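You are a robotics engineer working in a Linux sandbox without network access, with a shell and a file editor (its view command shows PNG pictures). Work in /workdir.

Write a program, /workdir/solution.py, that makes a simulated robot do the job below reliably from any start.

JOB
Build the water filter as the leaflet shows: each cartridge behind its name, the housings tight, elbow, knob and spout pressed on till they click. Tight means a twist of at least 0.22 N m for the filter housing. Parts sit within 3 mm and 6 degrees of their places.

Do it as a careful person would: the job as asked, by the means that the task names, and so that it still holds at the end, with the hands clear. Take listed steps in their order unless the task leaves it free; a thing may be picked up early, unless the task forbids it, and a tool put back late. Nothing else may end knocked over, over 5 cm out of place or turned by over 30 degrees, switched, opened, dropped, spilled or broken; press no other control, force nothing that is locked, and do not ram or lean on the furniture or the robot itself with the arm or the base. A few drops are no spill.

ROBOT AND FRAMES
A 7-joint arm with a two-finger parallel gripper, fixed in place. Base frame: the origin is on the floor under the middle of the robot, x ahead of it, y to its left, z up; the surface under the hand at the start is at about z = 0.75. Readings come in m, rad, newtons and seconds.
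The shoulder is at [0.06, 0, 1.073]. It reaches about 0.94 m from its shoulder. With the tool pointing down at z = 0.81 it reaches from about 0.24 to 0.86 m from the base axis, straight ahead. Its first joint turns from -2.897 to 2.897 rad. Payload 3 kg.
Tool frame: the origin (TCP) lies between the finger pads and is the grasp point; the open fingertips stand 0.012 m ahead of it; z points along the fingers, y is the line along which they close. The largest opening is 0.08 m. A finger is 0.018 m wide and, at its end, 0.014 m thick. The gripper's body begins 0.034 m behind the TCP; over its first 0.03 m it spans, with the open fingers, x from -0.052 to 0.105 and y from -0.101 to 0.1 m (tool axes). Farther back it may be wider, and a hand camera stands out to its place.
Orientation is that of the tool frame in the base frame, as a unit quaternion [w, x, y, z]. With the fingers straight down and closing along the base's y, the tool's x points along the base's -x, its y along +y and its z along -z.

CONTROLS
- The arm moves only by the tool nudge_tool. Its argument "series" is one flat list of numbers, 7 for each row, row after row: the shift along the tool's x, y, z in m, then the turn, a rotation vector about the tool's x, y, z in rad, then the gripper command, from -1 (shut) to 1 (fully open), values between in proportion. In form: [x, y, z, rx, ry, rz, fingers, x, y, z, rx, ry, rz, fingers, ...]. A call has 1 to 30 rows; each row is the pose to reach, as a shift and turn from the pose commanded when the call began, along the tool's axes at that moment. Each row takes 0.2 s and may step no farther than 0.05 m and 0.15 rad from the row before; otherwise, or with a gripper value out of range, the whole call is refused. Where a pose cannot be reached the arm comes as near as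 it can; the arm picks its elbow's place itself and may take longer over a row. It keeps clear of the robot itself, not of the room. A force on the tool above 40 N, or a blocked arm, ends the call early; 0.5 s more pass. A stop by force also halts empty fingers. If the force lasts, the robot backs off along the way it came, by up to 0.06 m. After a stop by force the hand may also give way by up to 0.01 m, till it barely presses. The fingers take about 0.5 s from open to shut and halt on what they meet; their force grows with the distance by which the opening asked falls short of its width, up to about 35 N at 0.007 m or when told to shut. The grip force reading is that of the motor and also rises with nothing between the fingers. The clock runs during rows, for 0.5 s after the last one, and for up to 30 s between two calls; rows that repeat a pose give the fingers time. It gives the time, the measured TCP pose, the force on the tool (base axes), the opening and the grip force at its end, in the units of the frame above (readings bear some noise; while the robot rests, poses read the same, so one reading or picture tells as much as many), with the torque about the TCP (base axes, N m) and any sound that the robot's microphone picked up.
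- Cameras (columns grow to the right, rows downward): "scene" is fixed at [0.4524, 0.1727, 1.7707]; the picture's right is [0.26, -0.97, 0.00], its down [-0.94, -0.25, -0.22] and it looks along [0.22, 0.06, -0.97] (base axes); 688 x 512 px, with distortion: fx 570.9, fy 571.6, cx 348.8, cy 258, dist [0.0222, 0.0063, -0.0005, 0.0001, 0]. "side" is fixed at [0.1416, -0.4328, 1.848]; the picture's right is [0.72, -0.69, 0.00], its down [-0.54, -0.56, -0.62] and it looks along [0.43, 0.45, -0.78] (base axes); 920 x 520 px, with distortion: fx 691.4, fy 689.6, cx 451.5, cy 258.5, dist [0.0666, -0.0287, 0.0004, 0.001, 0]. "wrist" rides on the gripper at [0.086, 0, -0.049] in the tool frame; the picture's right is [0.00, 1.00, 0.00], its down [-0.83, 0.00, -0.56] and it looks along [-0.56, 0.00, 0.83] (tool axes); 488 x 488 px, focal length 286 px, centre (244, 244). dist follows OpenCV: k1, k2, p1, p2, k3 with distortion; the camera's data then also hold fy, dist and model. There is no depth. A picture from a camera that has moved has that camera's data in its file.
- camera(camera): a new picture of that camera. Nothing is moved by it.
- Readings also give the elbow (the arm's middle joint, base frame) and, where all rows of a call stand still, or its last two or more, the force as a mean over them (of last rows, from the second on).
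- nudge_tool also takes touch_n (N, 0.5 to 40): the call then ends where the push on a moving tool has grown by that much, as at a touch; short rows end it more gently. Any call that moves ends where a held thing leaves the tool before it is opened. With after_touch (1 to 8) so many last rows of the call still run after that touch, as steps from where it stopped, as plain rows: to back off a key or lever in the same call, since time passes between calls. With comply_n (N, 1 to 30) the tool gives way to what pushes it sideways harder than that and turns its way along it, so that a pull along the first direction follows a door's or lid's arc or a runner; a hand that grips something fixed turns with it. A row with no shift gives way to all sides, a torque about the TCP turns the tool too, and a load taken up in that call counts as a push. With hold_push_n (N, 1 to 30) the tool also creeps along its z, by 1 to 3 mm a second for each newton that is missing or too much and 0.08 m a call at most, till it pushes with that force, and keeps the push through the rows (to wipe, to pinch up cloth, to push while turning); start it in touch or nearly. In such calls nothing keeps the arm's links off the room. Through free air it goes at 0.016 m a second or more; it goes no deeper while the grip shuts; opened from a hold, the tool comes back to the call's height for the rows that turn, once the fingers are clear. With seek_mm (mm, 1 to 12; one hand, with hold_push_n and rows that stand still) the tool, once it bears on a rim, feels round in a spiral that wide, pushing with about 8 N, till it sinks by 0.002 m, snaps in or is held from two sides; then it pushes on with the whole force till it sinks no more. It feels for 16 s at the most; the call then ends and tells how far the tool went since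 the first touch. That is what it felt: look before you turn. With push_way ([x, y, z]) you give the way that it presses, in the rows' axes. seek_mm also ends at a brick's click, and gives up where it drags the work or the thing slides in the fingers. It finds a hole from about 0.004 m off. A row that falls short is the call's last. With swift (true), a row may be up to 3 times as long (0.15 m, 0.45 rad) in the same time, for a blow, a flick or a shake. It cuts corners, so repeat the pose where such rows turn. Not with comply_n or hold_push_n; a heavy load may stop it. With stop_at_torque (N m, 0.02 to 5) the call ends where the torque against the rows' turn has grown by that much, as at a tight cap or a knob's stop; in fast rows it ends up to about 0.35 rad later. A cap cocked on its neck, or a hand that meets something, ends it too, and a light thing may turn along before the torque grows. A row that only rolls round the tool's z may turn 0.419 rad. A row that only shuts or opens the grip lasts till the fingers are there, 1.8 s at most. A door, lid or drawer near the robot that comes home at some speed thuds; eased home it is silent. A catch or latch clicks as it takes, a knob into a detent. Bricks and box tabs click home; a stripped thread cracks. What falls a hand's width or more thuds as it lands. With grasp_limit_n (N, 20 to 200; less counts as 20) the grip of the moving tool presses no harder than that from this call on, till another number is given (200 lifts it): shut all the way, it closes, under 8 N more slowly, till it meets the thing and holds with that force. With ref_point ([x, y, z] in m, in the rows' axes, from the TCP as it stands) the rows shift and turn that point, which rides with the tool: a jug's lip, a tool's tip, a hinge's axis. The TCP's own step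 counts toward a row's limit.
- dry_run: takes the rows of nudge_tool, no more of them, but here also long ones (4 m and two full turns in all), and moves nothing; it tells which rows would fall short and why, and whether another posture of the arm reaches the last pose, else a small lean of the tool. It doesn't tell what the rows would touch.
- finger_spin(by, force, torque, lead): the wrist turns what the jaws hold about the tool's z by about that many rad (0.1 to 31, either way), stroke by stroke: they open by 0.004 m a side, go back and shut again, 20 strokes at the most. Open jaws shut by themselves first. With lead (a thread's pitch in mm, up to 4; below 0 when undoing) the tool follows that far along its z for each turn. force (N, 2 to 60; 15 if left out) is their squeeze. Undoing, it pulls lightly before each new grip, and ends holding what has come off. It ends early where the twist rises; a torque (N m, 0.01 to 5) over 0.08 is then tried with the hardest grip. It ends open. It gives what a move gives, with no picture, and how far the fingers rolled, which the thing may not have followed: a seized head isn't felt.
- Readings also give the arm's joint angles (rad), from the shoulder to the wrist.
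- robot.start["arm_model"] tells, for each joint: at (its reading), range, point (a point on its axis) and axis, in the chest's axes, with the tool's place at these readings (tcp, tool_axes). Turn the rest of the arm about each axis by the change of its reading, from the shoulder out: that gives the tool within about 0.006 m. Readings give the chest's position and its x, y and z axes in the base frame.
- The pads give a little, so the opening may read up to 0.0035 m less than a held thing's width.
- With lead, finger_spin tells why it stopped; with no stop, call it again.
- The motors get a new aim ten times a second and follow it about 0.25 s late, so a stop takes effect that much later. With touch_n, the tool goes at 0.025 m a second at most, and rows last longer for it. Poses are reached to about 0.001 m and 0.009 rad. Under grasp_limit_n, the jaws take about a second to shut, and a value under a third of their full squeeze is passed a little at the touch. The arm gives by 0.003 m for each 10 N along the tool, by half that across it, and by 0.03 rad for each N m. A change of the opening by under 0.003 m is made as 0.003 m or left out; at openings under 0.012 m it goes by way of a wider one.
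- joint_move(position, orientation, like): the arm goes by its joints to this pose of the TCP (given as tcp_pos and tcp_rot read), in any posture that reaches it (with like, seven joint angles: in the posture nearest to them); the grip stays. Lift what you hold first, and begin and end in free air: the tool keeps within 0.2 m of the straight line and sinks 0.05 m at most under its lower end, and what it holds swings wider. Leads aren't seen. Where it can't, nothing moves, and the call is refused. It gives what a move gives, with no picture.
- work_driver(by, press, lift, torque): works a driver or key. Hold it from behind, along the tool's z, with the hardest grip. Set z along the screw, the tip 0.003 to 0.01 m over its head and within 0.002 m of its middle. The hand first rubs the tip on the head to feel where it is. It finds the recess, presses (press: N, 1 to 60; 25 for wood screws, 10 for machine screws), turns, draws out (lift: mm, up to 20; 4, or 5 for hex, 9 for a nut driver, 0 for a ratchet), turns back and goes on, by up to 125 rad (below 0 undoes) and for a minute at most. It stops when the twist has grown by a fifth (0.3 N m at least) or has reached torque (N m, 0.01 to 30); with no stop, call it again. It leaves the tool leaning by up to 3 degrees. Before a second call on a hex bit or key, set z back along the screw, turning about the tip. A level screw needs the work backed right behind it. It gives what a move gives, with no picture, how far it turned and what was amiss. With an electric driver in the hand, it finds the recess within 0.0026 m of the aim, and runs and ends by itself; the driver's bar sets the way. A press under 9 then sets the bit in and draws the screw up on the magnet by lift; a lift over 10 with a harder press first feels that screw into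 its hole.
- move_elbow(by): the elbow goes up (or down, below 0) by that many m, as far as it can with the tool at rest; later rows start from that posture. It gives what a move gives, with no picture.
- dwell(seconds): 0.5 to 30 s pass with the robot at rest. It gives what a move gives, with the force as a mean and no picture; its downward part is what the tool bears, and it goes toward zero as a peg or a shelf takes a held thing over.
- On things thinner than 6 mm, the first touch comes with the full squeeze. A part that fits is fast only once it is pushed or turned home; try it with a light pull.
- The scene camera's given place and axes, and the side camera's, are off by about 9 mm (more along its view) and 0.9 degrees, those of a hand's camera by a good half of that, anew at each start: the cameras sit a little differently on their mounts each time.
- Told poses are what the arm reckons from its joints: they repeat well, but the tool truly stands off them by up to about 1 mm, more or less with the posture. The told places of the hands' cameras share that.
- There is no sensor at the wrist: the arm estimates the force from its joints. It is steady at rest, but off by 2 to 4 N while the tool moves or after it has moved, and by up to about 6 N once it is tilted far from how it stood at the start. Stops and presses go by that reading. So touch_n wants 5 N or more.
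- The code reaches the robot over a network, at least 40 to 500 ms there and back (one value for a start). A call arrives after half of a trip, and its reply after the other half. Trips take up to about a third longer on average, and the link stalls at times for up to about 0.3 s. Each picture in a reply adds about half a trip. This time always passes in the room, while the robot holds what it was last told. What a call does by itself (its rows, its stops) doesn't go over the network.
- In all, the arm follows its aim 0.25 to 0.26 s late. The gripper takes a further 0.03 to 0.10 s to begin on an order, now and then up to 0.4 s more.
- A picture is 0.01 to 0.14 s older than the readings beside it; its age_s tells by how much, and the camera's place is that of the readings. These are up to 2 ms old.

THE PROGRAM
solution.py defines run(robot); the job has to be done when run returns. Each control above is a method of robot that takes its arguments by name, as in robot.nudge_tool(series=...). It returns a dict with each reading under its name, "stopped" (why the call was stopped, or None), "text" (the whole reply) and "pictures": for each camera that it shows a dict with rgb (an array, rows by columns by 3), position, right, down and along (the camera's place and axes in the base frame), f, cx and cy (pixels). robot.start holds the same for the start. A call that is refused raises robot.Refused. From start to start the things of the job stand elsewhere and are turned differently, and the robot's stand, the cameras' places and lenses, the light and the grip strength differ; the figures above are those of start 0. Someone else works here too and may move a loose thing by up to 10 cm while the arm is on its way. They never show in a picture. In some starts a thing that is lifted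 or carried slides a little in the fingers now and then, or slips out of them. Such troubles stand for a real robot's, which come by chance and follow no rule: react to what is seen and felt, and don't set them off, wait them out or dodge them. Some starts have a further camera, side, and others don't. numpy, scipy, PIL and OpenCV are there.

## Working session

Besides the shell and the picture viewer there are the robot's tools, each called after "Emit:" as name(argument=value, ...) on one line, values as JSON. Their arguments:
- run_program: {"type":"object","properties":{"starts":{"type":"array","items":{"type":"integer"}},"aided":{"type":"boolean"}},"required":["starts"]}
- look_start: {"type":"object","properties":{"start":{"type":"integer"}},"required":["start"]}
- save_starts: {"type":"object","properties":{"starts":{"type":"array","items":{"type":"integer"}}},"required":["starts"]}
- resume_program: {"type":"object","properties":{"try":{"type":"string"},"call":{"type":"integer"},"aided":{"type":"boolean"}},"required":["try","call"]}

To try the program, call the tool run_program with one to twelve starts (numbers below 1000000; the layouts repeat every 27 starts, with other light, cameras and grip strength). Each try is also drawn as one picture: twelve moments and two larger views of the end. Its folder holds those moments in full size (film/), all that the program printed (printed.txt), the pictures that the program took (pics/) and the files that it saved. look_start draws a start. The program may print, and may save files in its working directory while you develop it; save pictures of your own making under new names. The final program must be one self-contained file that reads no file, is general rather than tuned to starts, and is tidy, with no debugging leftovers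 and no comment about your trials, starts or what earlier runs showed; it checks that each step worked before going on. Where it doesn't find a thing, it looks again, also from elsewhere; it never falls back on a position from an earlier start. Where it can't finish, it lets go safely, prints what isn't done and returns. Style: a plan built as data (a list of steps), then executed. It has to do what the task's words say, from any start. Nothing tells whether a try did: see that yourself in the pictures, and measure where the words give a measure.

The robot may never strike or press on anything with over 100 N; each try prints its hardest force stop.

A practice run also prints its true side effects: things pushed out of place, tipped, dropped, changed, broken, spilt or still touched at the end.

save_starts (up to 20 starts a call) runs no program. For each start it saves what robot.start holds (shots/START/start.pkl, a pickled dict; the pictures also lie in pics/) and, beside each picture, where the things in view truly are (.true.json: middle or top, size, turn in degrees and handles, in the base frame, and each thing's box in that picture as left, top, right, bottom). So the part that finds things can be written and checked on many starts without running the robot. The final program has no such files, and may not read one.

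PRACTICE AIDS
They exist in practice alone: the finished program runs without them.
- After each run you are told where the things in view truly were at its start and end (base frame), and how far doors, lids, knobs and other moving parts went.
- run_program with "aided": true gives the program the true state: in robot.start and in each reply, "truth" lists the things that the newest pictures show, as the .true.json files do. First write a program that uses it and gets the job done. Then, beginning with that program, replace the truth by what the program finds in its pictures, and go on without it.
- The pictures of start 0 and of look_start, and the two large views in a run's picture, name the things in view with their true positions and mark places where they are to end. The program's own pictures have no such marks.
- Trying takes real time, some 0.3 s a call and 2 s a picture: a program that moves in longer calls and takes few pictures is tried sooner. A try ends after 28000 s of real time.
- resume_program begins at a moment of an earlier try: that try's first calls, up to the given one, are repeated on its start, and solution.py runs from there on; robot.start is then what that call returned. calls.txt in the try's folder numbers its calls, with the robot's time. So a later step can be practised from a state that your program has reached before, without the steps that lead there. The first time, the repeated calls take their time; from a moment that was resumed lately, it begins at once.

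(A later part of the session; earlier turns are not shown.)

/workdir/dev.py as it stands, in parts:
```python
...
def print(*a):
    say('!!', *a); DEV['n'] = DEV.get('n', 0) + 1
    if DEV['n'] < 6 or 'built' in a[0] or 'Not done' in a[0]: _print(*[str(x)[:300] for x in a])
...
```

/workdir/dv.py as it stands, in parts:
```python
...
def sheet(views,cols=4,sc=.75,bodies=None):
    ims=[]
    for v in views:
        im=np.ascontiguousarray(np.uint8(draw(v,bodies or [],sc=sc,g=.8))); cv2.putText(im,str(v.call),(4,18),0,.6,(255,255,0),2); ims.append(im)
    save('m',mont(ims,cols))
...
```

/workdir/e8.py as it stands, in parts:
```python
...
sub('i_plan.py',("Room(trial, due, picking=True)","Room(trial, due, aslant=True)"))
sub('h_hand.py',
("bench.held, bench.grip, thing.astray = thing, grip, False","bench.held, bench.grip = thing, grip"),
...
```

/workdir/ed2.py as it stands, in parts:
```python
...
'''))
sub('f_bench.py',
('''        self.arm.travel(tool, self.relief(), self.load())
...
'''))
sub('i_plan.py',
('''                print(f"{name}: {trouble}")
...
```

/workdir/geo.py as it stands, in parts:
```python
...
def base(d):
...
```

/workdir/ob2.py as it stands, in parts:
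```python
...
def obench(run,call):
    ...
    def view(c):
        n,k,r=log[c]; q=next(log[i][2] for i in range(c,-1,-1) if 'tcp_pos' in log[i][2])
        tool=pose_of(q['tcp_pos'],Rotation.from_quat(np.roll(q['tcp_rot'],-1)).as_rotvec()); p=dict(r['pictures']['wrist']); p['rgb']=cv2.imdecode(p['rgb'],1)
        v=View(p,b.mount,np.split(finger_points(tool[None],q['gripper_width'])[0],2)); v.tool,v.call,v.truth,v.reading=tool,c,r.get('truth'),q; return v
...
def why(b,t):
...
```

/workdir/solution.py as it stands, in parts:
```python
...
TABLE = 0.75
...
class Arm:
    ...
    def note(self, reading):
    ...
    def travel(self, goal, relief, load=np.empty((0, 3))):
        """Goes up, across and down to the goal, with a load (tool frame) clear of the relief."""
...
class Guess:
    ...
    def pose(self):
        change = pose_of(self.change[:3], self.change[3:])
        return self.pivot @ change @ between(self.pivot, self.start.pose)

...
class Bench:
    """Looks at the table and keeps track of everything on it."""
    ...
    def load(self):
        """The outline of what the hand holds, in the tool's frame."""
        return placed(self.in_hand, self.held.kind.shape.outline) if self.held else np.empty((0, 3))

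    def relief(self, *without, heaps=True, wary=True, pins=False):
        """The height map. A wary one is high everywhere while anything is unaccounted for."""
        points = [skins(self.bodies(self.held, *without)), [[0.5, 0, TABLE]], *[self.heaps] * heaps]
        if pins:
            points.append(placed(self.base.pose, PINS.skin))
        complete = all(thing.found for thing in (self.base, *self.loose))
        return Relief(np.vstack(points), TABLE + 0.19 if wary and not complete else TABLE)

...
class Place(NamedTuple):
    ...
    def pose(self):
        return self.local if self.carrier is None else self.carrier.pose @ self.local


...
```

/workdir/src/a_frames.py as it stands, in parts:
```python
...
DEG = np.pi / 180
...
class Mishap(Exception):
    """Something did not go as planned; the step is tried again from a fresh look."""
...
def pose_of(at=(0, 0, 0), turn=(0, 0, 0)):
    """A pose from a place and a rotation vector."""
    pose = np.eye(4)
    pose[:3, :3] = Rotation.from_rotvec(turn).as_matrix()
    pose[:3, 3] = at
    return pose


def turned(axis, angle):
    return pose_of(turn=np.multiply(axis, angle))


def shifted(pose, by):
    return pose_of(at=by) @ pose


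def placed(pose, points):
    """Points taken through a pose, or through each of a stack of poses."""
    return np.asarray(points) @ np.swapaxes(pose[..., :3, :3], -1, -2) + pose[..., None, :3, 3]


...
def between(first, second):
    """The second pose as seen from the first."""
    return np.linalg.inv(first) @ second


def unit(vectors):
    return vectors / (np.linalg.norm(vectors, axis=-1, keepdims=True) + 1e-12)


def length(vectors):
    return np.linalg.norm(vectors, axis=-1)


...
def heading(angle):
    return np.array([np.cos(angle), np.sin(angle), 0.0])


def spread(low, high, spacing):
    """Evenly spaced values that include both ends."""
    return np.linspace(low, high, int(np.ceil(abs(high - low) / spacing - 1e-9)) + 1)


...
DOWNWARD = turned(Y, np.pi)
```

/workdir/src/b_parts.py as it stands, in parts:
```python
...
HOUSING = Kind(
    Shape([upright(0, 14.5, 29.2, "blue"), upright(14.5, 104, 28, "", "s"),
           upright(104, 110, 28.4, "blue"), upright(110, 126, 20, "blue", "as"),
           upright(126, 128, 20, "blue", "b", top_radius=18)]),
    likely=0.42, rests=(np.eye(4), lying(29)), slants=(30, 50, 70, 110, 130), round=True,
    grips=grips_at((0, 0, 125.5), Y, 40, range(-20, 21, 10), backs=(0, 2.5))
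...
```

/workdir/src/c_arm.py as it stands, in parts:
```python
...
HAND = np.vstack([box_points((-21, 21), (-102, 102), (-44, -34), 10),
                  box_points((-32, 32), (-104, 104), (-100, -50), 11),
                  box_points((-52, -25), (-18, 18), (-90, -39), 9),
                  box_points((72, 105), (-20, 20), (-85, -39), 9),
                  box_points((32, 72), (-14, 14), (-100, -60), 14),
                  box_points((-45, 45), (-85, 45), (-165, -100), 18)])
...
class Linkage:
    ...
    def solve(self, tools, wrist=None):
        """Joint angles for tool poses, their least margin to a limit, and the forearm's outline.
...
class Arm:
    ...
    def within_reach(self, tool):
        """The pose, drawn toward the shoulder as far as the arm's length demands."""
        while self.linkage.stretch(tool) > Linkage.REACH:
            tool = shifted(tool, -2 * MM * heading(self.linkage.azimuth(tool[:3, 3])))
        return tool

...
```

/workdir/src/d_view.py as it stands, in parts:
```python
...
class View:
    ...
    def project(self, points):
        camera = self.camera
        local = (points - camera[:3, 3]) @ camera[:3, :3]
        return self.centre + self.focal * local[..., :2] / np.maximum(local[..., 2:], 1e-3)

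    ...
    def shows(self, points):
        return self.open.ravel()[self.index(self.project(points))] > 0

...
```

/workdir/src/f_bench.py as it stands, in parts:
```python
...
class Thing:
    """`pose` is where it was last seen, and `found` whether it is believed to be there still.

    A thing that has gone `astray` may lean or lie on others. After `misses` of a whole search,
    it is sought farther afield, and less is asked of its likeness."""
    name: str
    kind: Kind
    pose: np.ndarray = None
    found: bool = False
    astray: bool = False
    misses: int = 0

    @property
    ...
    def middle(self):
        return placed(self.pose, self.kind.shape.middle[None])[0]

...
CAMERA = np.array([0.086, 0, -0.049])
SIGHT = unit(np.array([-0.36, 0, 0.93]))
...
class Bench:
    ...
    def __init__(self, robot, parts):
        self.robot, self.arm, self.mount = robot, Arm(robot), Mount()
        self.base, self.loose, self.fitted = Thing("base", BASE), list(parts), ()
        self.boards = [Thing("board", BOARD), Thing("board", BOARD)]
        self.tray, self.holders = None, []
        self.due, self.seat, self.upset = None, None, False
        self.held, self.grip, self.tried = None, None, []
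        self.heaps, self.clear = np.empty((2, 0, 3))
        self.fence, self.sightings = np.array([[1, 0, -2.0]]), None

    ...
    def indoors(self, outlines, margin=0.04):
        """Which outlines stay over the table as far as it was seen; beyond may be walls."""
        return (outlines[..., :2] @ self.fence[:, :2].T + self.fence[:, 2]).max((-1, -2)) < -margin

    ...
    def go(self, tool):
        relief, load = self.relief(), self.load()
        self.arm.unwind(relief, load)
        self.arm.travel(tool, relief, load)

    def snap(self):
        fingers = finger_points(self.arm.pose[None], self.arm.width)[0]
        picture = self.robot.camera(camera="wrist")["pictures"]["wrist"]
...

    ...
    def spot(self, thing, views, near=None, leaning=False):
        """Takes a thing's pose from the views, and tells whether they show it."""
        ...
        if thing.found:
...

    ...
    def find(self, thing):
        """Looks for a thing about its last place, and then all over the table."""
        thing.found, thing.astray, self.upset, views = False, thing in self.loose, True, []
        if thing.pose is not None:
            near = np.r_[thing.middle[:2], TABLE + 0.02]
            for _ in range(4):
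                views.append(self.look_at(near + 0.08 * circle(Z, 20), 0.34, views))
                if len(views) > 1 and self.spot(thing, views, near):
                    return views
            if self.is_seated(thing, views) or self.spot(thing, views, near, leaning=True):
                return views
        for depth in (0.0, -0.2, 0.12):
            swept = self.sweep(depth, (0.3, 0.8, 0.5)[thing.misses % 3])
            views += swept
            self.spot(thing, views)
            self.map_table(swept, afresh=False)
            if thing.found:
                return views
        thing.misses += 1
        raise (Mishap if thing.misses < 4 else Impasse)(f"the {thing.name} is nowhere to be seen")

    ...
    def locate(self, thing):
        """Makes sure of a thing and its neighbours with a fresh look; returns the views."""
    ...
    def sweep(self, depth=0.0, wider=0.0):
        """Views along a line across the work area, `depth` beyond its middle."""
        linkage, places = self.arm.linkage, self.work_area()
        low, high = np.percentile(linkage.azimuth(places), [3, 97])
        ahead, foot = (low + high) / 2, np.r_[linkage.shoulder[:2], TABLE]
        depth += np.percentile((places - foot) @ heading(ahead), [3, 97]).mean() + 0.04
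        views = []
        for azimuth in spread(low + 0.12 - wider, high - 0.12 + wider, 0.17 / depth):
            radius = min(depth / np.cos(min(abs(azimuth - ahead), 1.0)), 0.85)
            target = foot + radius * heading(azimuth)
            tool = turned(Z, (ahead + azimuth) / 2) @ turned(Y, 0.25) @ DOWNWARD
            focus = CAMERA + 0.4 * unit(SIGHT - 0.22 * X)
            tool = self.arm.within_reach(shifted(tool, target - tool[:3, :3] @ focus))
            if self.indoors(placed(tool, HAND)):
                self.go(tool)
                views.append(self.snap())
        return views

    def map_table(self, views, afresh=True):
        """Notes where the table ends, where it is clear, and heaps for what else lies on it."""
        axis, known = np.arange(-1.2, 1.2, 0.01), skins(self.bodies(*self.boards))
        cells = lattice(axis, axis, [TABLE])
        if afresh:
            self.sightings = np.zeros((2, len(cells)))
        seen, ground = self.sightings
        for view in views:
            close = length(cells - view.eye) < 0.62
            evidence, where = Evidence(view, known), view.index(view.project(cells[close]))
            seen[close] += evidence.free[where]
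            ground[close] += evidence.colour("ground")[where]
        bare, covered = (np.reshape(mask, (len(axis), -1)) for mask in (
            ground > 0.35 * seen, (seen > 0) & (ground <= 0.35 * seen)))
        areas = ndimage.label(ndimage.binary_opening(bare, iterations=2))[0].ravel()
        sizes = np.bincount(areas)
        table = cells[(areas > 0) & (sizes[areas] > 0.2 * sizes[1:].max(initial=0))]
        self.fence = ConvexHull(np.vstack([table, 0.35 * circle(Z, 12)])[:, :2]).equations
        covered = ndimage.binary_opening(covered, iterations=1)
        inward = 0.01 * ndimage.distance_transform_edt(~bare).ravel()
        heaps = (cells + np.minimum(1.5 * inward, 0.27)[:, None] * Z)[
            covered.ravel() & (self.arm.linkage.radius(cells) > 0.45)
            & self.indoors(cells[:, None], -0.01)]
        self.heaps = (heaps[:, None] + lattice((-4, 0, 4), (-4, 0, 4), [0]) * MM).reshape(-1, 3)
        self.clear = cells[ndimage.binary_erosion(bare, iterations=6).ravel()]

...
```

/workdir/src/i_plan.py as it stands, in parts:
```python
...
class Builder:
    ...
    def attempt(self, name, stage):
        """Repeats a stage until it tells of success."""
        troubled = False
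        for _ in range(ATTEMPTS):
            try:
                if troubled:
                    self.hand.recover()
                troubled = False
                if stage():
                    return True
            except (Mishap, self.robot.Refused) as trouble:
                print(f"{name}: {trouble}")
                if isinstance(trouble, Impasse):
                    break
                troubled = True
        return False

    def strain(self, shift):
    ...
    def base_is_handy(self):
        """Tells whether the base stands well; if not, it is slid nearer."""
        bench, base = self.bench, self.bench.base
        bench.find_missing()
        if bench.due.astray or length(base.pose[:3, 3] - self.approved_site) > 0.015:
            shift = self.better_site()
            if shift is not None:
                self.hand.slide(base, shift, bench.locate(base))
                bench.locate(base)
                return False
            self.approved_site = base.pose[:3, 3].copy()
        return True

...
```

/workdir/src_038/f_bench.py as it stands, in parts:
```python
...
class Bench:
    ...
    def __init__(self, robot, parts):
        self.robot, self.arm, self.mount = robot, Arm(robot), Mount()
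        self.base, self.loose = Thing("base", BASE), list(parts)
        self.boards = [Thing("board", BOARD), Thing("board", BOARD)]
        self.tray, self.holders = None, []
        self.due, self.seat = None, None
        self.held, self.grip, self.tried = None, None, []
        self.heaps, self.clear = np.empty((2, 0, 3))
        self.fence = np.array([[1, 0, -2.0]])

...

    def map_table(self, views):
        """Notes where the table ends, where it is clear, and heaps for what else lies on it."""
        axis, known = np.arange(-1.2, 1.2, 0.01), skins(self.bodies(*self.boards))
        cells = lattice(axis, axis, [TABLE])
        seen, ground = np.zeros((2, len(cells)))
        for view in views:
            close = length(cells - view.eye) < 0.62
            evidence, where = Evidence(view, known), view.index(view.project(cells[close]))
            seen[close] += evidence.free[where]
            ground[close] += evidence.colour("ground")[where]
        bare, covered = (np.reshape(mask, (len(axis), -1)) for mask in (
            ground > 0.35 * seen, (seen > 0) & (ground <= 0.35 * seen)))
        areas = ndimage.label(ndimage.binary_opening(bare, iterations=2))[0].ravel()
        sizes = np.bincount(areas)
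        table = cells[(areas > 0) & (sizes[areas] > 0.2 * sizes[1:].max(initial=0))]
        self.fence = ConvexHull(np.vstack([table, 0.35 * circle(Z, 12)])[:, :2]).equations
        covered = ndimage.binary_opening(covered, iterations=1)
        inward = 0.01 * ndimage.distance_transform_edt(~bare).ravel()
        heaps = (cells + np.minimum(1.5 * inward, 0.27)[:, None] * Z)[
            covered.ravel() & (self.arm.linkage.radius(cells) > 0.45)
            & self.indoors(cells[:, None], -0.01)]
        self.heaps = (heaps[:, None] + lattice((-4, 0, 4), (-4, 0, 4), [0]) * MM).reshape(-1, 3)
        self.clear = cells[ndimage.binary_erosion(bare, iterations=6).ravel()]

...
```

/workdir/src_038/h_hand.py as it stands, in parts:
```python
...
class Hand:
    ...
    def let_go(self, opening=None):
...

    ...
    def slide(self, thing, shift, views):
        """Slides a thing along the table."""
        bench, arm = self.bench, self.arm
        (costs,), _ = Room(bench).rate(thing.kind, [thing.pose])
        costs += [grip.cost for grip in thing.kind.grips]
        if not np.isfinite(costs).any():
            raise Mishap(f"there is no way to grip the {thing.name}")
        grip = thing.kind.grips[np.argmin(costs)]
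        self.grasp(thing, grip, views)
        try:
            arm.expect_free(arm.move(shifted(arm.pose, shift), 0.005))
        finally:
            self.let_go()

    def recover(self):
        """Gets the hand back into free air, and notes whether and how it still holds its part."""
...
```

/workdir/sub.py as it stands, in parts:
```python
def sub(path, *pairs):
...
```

```bash
cd /workdir; export OMP_NUM_THREADS=1; python - <<'EOF'
from sub import *
sub('h_hand.py',
('''        """Slides a thing along the table."""''','''        """Slides a thing along the table, and tells whether there was a grip to do it with."""'''),
('''            raise Mishap(f"there is no way to grip the {thing.name}")
''','''            return False
'''),
('''        finally:
            self.let_go()
''','''        finally:
            self.let_go()
        return True
'''))
sub('i_plan.py',
('''            if shift is not None:
                self.hand.slide(base, shift, bench.locate(base))
''','''            if shift is not None and self.hand.slide(base, shift, bench.locate(base)):
'''))
EOF
cat > t68.py <<'EOF'
from ob2 import *
import ob2
os.path.exists('/tmp/heaps_040_start133.pkl') and os.remove('/tmp/heaps_040_start133.pkl')
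b=obench('040_start133',395)
p=np.array([[.308,.494,.778]])
V=[b.view(c) for c in b.cams if 345<c<=395]
for v in V: print(v.call,v.tool[:3,3],v.project(p)[0].round(),v.shows(p)[0],round(length(p[0]-v.eye),2))
print('indoors',b.indoors(p[None],0), (p[0,:2]@b.fence[:,:2].T+b.fence[:,2]).max())
h0=len(b.heaps); c0=len(b.clear)
b.map_table(V,afresh=False)
print('after',(p[0,:2]@b.fence[:,:2].T+b.fence[:,2]).max(),h0,len(b.heaps),c0,len(b.clear))
T=[]; b.go=lambda t:T.append(t); b.snap=lambda:None
for w in (.3,.8):
  for d in (0,-.2,.12):
    T.clear(); b.sweep(d,w); print(w,d,[tuple(np.round(t[:2,3],2).tolist()) for t in T], np.round(b.arm.linkage.solve(np.array(T))[1].min(),2))
t=Thing('housing',HOUSING,pose_of(p[0],115*DEG*Z)@pose_of(turn=90*DEG*Y)@pose_of(-.064*Z),True,True); b.loose=[x for x in b.loose if x.found]+[t]
print(why(b,t))
sheet(V,6,.5)
EOF
python t68.py
```

```text
350 [ 0.687 -0.343  1.062] [1579. -791.] False 0.95
352 [ 0.717 -0.188  1.062] [1273. -571.] False 0.83
355 [ 0.707 -0.034  1.063] [ 977. -347.] False 0.71
357 [0.698 0.112 1.063] [ 784. -241.] False 0.61
360 [0.69  0.265 1.062] [ 623. -199.] False 0.53
363 [0.641 0.416 1.063] [ 455. -137.] False 0.45
366 [ 0.518 -0.204  1.063] [1042. -201.] False 0.78
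369 [ 0.507 -0.045  1.062] [811. -24.] False 0.65
372 [0.499 0.099 1.063] [645.  68.] False 0.54
375 [0.49  0.258 1.063] [505.  99.] False 0.44
378 [ 0.678 -0.361  1.062] [1698. -869.] False 0.96
381 [ 0.735 -0.233  1.062] [1398. -705.] False 0.87
383 [ 0.766 -0.097  1.062] [1168. -565.] False 0.79
386 [0.772 0.044 1.063] [ 922. -422.] False 0.69
389 [0.75  0.181 1.062] [ 753. -336.] False 0.6
392 [0.702 0.313 1.062] [ 589. -226.] False 0.51
395 [0.631 0.433 1.063] [ 435. -129.] False 0.44
indoors [ True] -0.04973759011801954
after -0.07307566686537775 13689 13239 2073 3602
0.3 0 [(0.69, -0.34), (0.72, -0.19), (0.71, -0.03), (0.7, 0.11), (0.69, 0.27), (0.64, 0.42)] 0.68
0.3 -0.2 [(0.52, -0.2), (0.51, -0.04), (0.5, 0.1), (0.49, 0.26), (0.48, 0.48)] 0.83
0.3 0.12 [(0.68, -0.36), (0.73, -0.23), (0.77, -0.1), (0.77, 0.04), (0.75, 0.18), (0.7, 0.31), (0.63, 0.43)] 0.65
0.8 0 [(0.68, -0.36), (0.72, -0.2), (0.71, -0.04), (0.7, 0.12), (0.69, 0.28), (0.63, 0.43)] 0.66
0.8 -0.2 [(0.53, -0.32), (0.51, -0.13), (0.5, 0.03), (0.49, 0.18), (0.48, 0.37)] 0.81
0.8 0.12 [(0.71, -0.3), (0.75, -0.17), (0.77, -0.03), (0.76, 0.11), (0.73, 0.25), (0.66, 0.38)] 0.66
[np.int64(576), np.int64(472), np.int64(462), np.int64(216), np.int64(186), np.int64(72), np.float64(1.8)]
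```

View /workdir/viz/m.png

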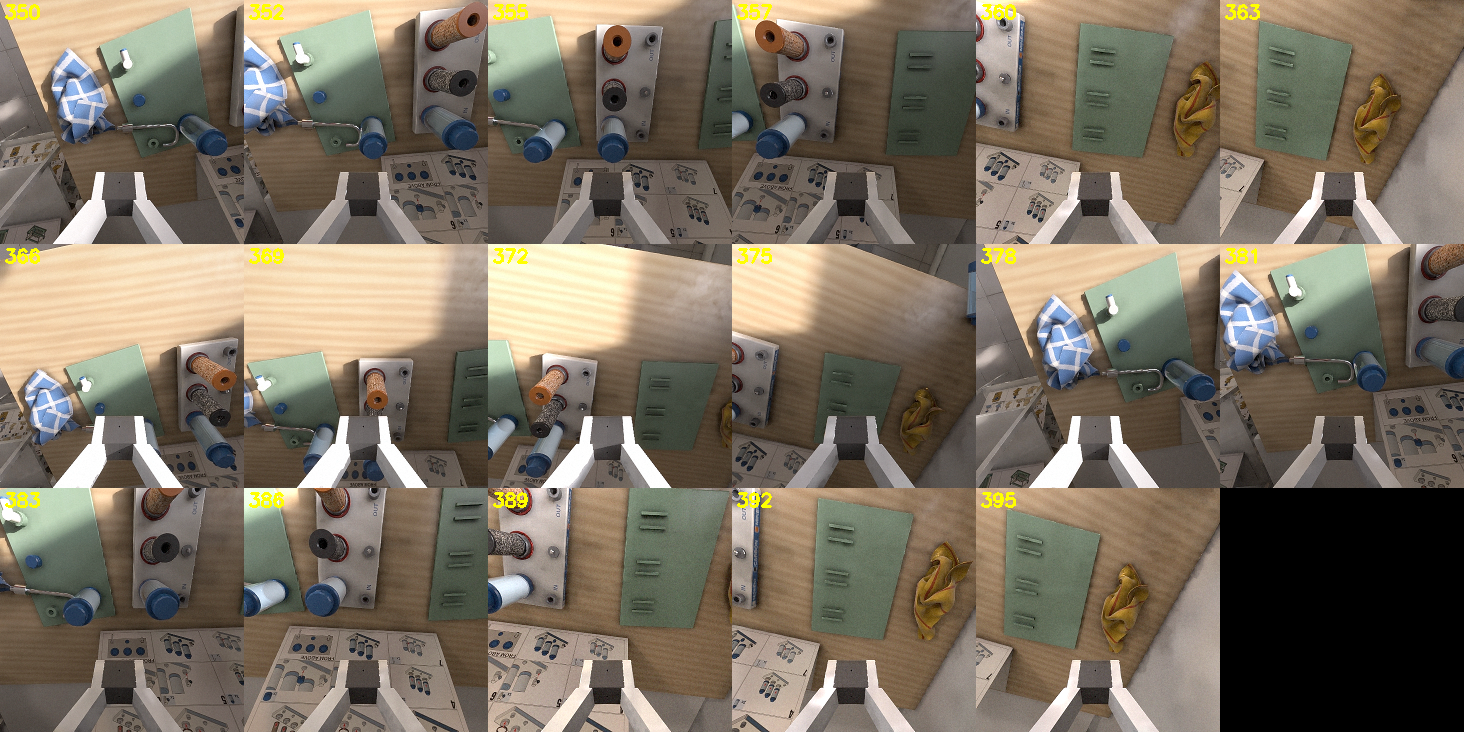

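```bash
cd /workdir; export OMP_NUM_THREADS=1; python - <<'EOF'
from sub import *
sub('f_bench.py',
('''            swept = self.sweep(depth, (0.3, 0.8, 0.5)[thing.misses % 3])
            views += swept
            self.spot(thing, views)
            self.map_table(swept, afresh=False)
            if thing.found:
''','''            views += self.sweep(depth, (0.3, 0.2, 0.1, 0.0)[thing.misses % 4])
            if self.spot(thing, views):
'''),
('def map_table(self, views, afresh=True):','def map_table(self, views):'),
('''        if afresh:
            self.sightings = np.zeros((2, len(cells)))
        seen, ground = self.sightings
''','''        seen, ground = np.zeros((2, len(cells)))
'''),
('self.fence, self.sightings = np.array([[1, 0, -2.0]]), None','self.fence = np.array([[1, 0, -2.0]])'),
('''            radius = min(depth / np.cos(min(abs(azimuth - ahead), 1.0)), 0.85)
            target = foot + radius * heading(azimuth)
            tool = turned(Z, (ahead + azimuth) / 2) @ turned(Y, 0.25) @ DOWNWARD
            focus = CAMERA + 0.4 * unit(SIGHT - 0.22 * X)
            tool = self.arm.within_reach(shifted(tool, target - tool[:3, :3] @ focus))
            if self.indoors(placed(tool, HAND)):
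                self.go(tool)
                views.append(self.snap())
''','''            tool = next((tool for tool in map(station, np.linspace(azimuth, ahead, 20)[:8])
                         if self.indoors(placed(tool, HAND))), None)
            if tool is not None:
                self.go(tool)
                views.append(self.snap())
'''),
('''        views = []
        for azimuth in spread(low''','''
        def station(azimuth):
            radius = min(depth / np.cos(min(abs(azimuth - ahead), 1.0)), 0.85)
            target = foot + radius * heading(azimuth)
            tool = turned(Z, (ahead + azimuth) / 2) @ turned(Y, 0.25) @ DOWNWARD
            focus = CAMERA + 0.4 * unit(SIGHT - 0.22 * X)
            return self.arm.within_reach(shifted(tool, target - tool[:3, :3] @ focus))

        views = []
        for azimuth in spread(low'''),
('''        """Views along a line across the work area, `depth` beyond its middle."""''',
'''        """Views along a line across the work area, `depth` beyond its middle.

        Those at its ends are drawn in until the hand is over the table."""'''),
('(0.3, 0.2, 0.1, 0.0)[thing.misses % 4]','0.3 + 0.07 * thing.misses'),
('it is sought farther afield, and less','it is sought from other places, and less'))
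EOF
cat > t68.py <<'EOF'
from ob2 import *
b=obench('040_start133',395)
p=np.array([[.308,.494,.778]])
v=b.view(375); rel=between(v.tool,v.told)
T=[]; b.go=lambda t:T.append(t); b.snap=lambda:None
for w in (.3,.37,.51):
  for d in (0,-.2,.12):
    T.clear(); b.sweep(d,w); v.told=T[-1]@rel; print(w,d,[tuple(np.round(t[:2,3],2).tolist()) for t in T], np.round(b.arm.linkage.solve(np.array(T))[1].min(),2),v.project(p)[0].round())
t=Thing('housing',HOUSING,pose_of(p[0],115*DEG*Z)@pose_of(turn=90*DEG*Y)@pose_of(-.064*Z),True,True); b.loose=[x for x in b.loose if x.found]+[t]
print(why(b,t))
EOF
python t68.py
```

```text
0.3 0 [(0.67, -0.38), (0.69, -0.34), (0.72, -0.19), (0.71, -0.03), (0.7, 0.11), (0.69, 0.27), (0.64, 0.42), (0.6, 0.47)] 0.65 [386. -97.]
0.3 -0.2 [(0.53, -0.39), (0.52, -0.2), (0.51, -0.04), (0.5, 0.1), (0.49, 0.26), (0.48, 0.44)] 0.83 [356.  66.]
0.3 0.12 [(0.67, -0.38), (0.68, -0.36), (0.73, -0.23), (0.77, -0.1), (0.77, 0.04), (0.75, 0.18), (0.7, 0.31), (0.63, 0.43), (0.6, 0.47)] 0.65 [386. -97.]
0.37 0 [(0.66, -0.39), (0.67, -0.38), (0.72, -0.21), (0.71, -0.04), (0.7, 0.12), (0.69, 0.29), (0.62, 0.45), (0.59, 0.48)] 0.65 [375. -90.]
0.37 -0.2 [(0.53, -0.37), (0.52, -0.23), (0.51, -0.05), (0.5, 0.11), (0.49, 0.28), (0.48, 0.46)] 0.83 [341.  59.]
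0.37 0.12 [(0.66, -0.39), (0.66, -0.39), (0.73, -0.26), (0.77, -0.11), (0.77, 0.04), (0.75, 0.19), (0.69, 0.34), (0.61, 0.46), (0.59, 0.48)] 0.65 [375. -90.]
0.51 0 [(0.66, -0.39), (0.66, -0.39), (0.71, -0.31), (0.71, -0.13), (0.7, 0.04), (0.69, 0.2), (0.66, 0.38), (0.59, 0.48), (0.61, 0.46)] 0.65 [ 406. -107.]
0.51 -0.2 [(0.53, -0.38), (0.53, -0.33), (0.51, -0.13), (0.5, 0.03), (0.49, 0.18), (0.48, 0.38), (0.48, 0.44)] 0.81 [360.  67.]
0.51 0.12 [(0.66, -0.39), (0.66, -0.39), (0.67, -0.37), (0.73, -0.24), (0.77, -0.1), (0.77, 0.04), (0.75, 0.18), (0.7, 0.32), (0.63, 0.44), (0.59, 0.48), (0.61, 0.46)] 0.65 [ 405. -110.]
[np.int64(576), np.int64(472), np.int64(462), np.int64(216), np.int64(186), np.int64(42), np.float64(0.1)]
```

```bash
cd /workdir; cat > flip.py <<'EOF'


def run(robot):
    b = Bench(robot, []); arm = b.arm; b.base.found, b.base.pose = True, pose_of((0.65, 0, TABLE))
    J = lambda s: print(s, arm.reading["joint angles"], arm.reading["tcp_pos"], arm.reading["time"], arm.reading["stopped"])
    az = float(arm.linkage.azimuth(arm.pose[:3, 3]))
    for side in (1, -1):
        tool = pose_of(np.r_[arm.linkage.shoulder[:2], 1.15] + 0.5 * heading(0.7 * side), 0.7 * side * Z) @ DOWNWARD
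        b.go(tool); J('perch')
        q = np.array(arm.reading["joint angles"]); q[0] -= side * 2.8; q[1] *= -1; q[2] += side * 2.8
        arm.note(robot.joint_move(position=list(arm.reading["tcp_pos"]), orientation=list(arm.reading["tcp_rot"]), like=q.tolist())); J('flipped')
        arm.travel(pose_of((0.62, 0.3 * side, 1.03), 0.3 * Z) @ DOWNWARD, b.relief(), b.load()); J('out')
        b.go(pose_of((0.68, -0.3 * side, 1.05), -0.3 * Z) @ DOWNWARD); J('across')
EOF
cat src/*.py flip.py > solution.py; python -c "import solution"; awk 'length>100' src/*.py
```

```text
(no output)
```

Emit:
run_program(starts=[110], aided=true)

```text
start 110: the program ran to its end; ended at 71 s after 21 calls; force stops 0; side effects: none; picture: runs/041_start110/film.png
truly, at the start (base frame, m): filter base middle [0.66, 0.139, 0.779], turned 15.0 degrees; seal ring middle [0.617, 0.354, 0.768], turned 96.0 degrees; sediment cartridge middle [0.791, 0.461, 0.803], turned -125.0 degrees; seal ring middle [0.714, 0.364, 0.768], turned 96.0 degrees; carbon cartridge middle [0.607, 0.453, 0.803], turned 96.0 degrees; seal ring middle [0.812, 0.374, 0.768], turned 96.0 degrees; mineral cartridge middle [0.704, 0.463, 0.803], turned 96.0 degrees; filter housing middle [0.624, -0.09, 0.822], turned 87.0 degrees; filter housing middle [0.722, -0.095, 0.822], turned 87.0 degrees; filter housing middle [0.826, -0.093, 0.822], turned 137.0 degrees; inlet elbow middle [0.594, -0.185, 0.767], turned -140.0 degrees; valve knob middle [0.705, -0.2, 0.768], turned 87.0 degrees; filter spout middle [0.801, -0.205, 0.844], turned -93.0 degrees; cartridge board middle [0.71, 0.412, 0.758], turned -84.0 degrees
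truly, at the end (base frame, m): filter base middle [0.66, 0.139, 0.779], turned 15.0 degrees; seal ring middle [0.617, 0.354, 0.768], turned 96.0 degrees; sediment cartridge middle [0.791, 0.461, 0.803], turned -125.0 degrees; seal ring middle [0.714, 0.364, 0.768], turned 96.0 degrees; carbon cartridge middle [0.607, 0.453, 0.803], turned 96.0 degrees; seal ring middle [0.812, 0.374, 0.768], turned 96.0 degrees; mineral cartridge middle [0.704, 0.463, 0.803], turned 96.0 degrees; filter housing middle [0.624, -0.09, 0.822], turned 87.0 degrees; filter housing middle [0.722, -0.095, 0.822], turned 87.0 degrees; filter housing middle [0.826, -0.093, 0.822], turned 137.0 degrees; inlet elbow middle [0.594, -0.185, 0.767], turned -140.0 degrees; valve knob middle [0.705, -0.2, 0.768], turned 87.0 degrees; filter spout middle [0.801, -0.205, 0.844], turned -93.0 degrees; cartridge board middle [0.71, 0.412, 0.758], turned -84.0 degrees; filter leaflet middle [0.995, 0.147, 0.883], turned -90.0 degrees; napkin middle [0.667, 0.614, 0.77], its own corners [[0.691, 0.593, 0.751], [0.555, 0.586, 0.77], [0.585, 0.632, 0.814], [0.808, 0.634, 0.756]], 21% lying open
perch [0.719, -0.19, -0.019, 2.079, 0.002, 1.25, -0.002] [0.4428, 0.3221, 1.15] 5.8 None
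flipped [-1.93, 0.216, 2.669, 2.08, -0.096, 1.251, 0.077] [0.4429, 0.3222, 1.1502] 11.3 None
out [-1.957, -0.401, 2.354, 1.772, 0.311, 1.098, -0.007] [0.6202, 0.2995, 1.0299] 16.5 None
across [-0.11, 0.492, -0.433, 1.484, 0.216, 1.213, -0.274] [0.6801, -0.3002, 1.0495] 34.3 None
perch [-0.133, -0.222, -0.52, 2.079, -0.117, 1.257, 0.093] [0.443, -0.322, 1.1504] 39.8 None
flipped [2.023, 0.204, -2.754, 2.075, 0.077, 1.257, -0.066] [0.443, -0.322, 1.1502] 44.4 None
out [1.979, -0.396, -2.377, 1.77, -0.305, 1.1, -0.593] [0.6203, -0.2997, 1.0294] 52.0 None
across [0.141, 0.483, 0.389, 1.485, -0.194, 1.208, 0.857] [0.6805, 0.3001, 1.0505] 70.5 None
```

```bash
cd /workdir; cat src/*.py > solution.py; python -c "import solution; print('ok')"; awk 'length>100' solution.py; python -m pyflakes solution.py 2>&1 | head; rm -rf src_042; cp -r src src_042; diff -r src_038 src | grep -c '^[<>]'
```

```text
ok
python3.13: No module named pyflakes
126
```

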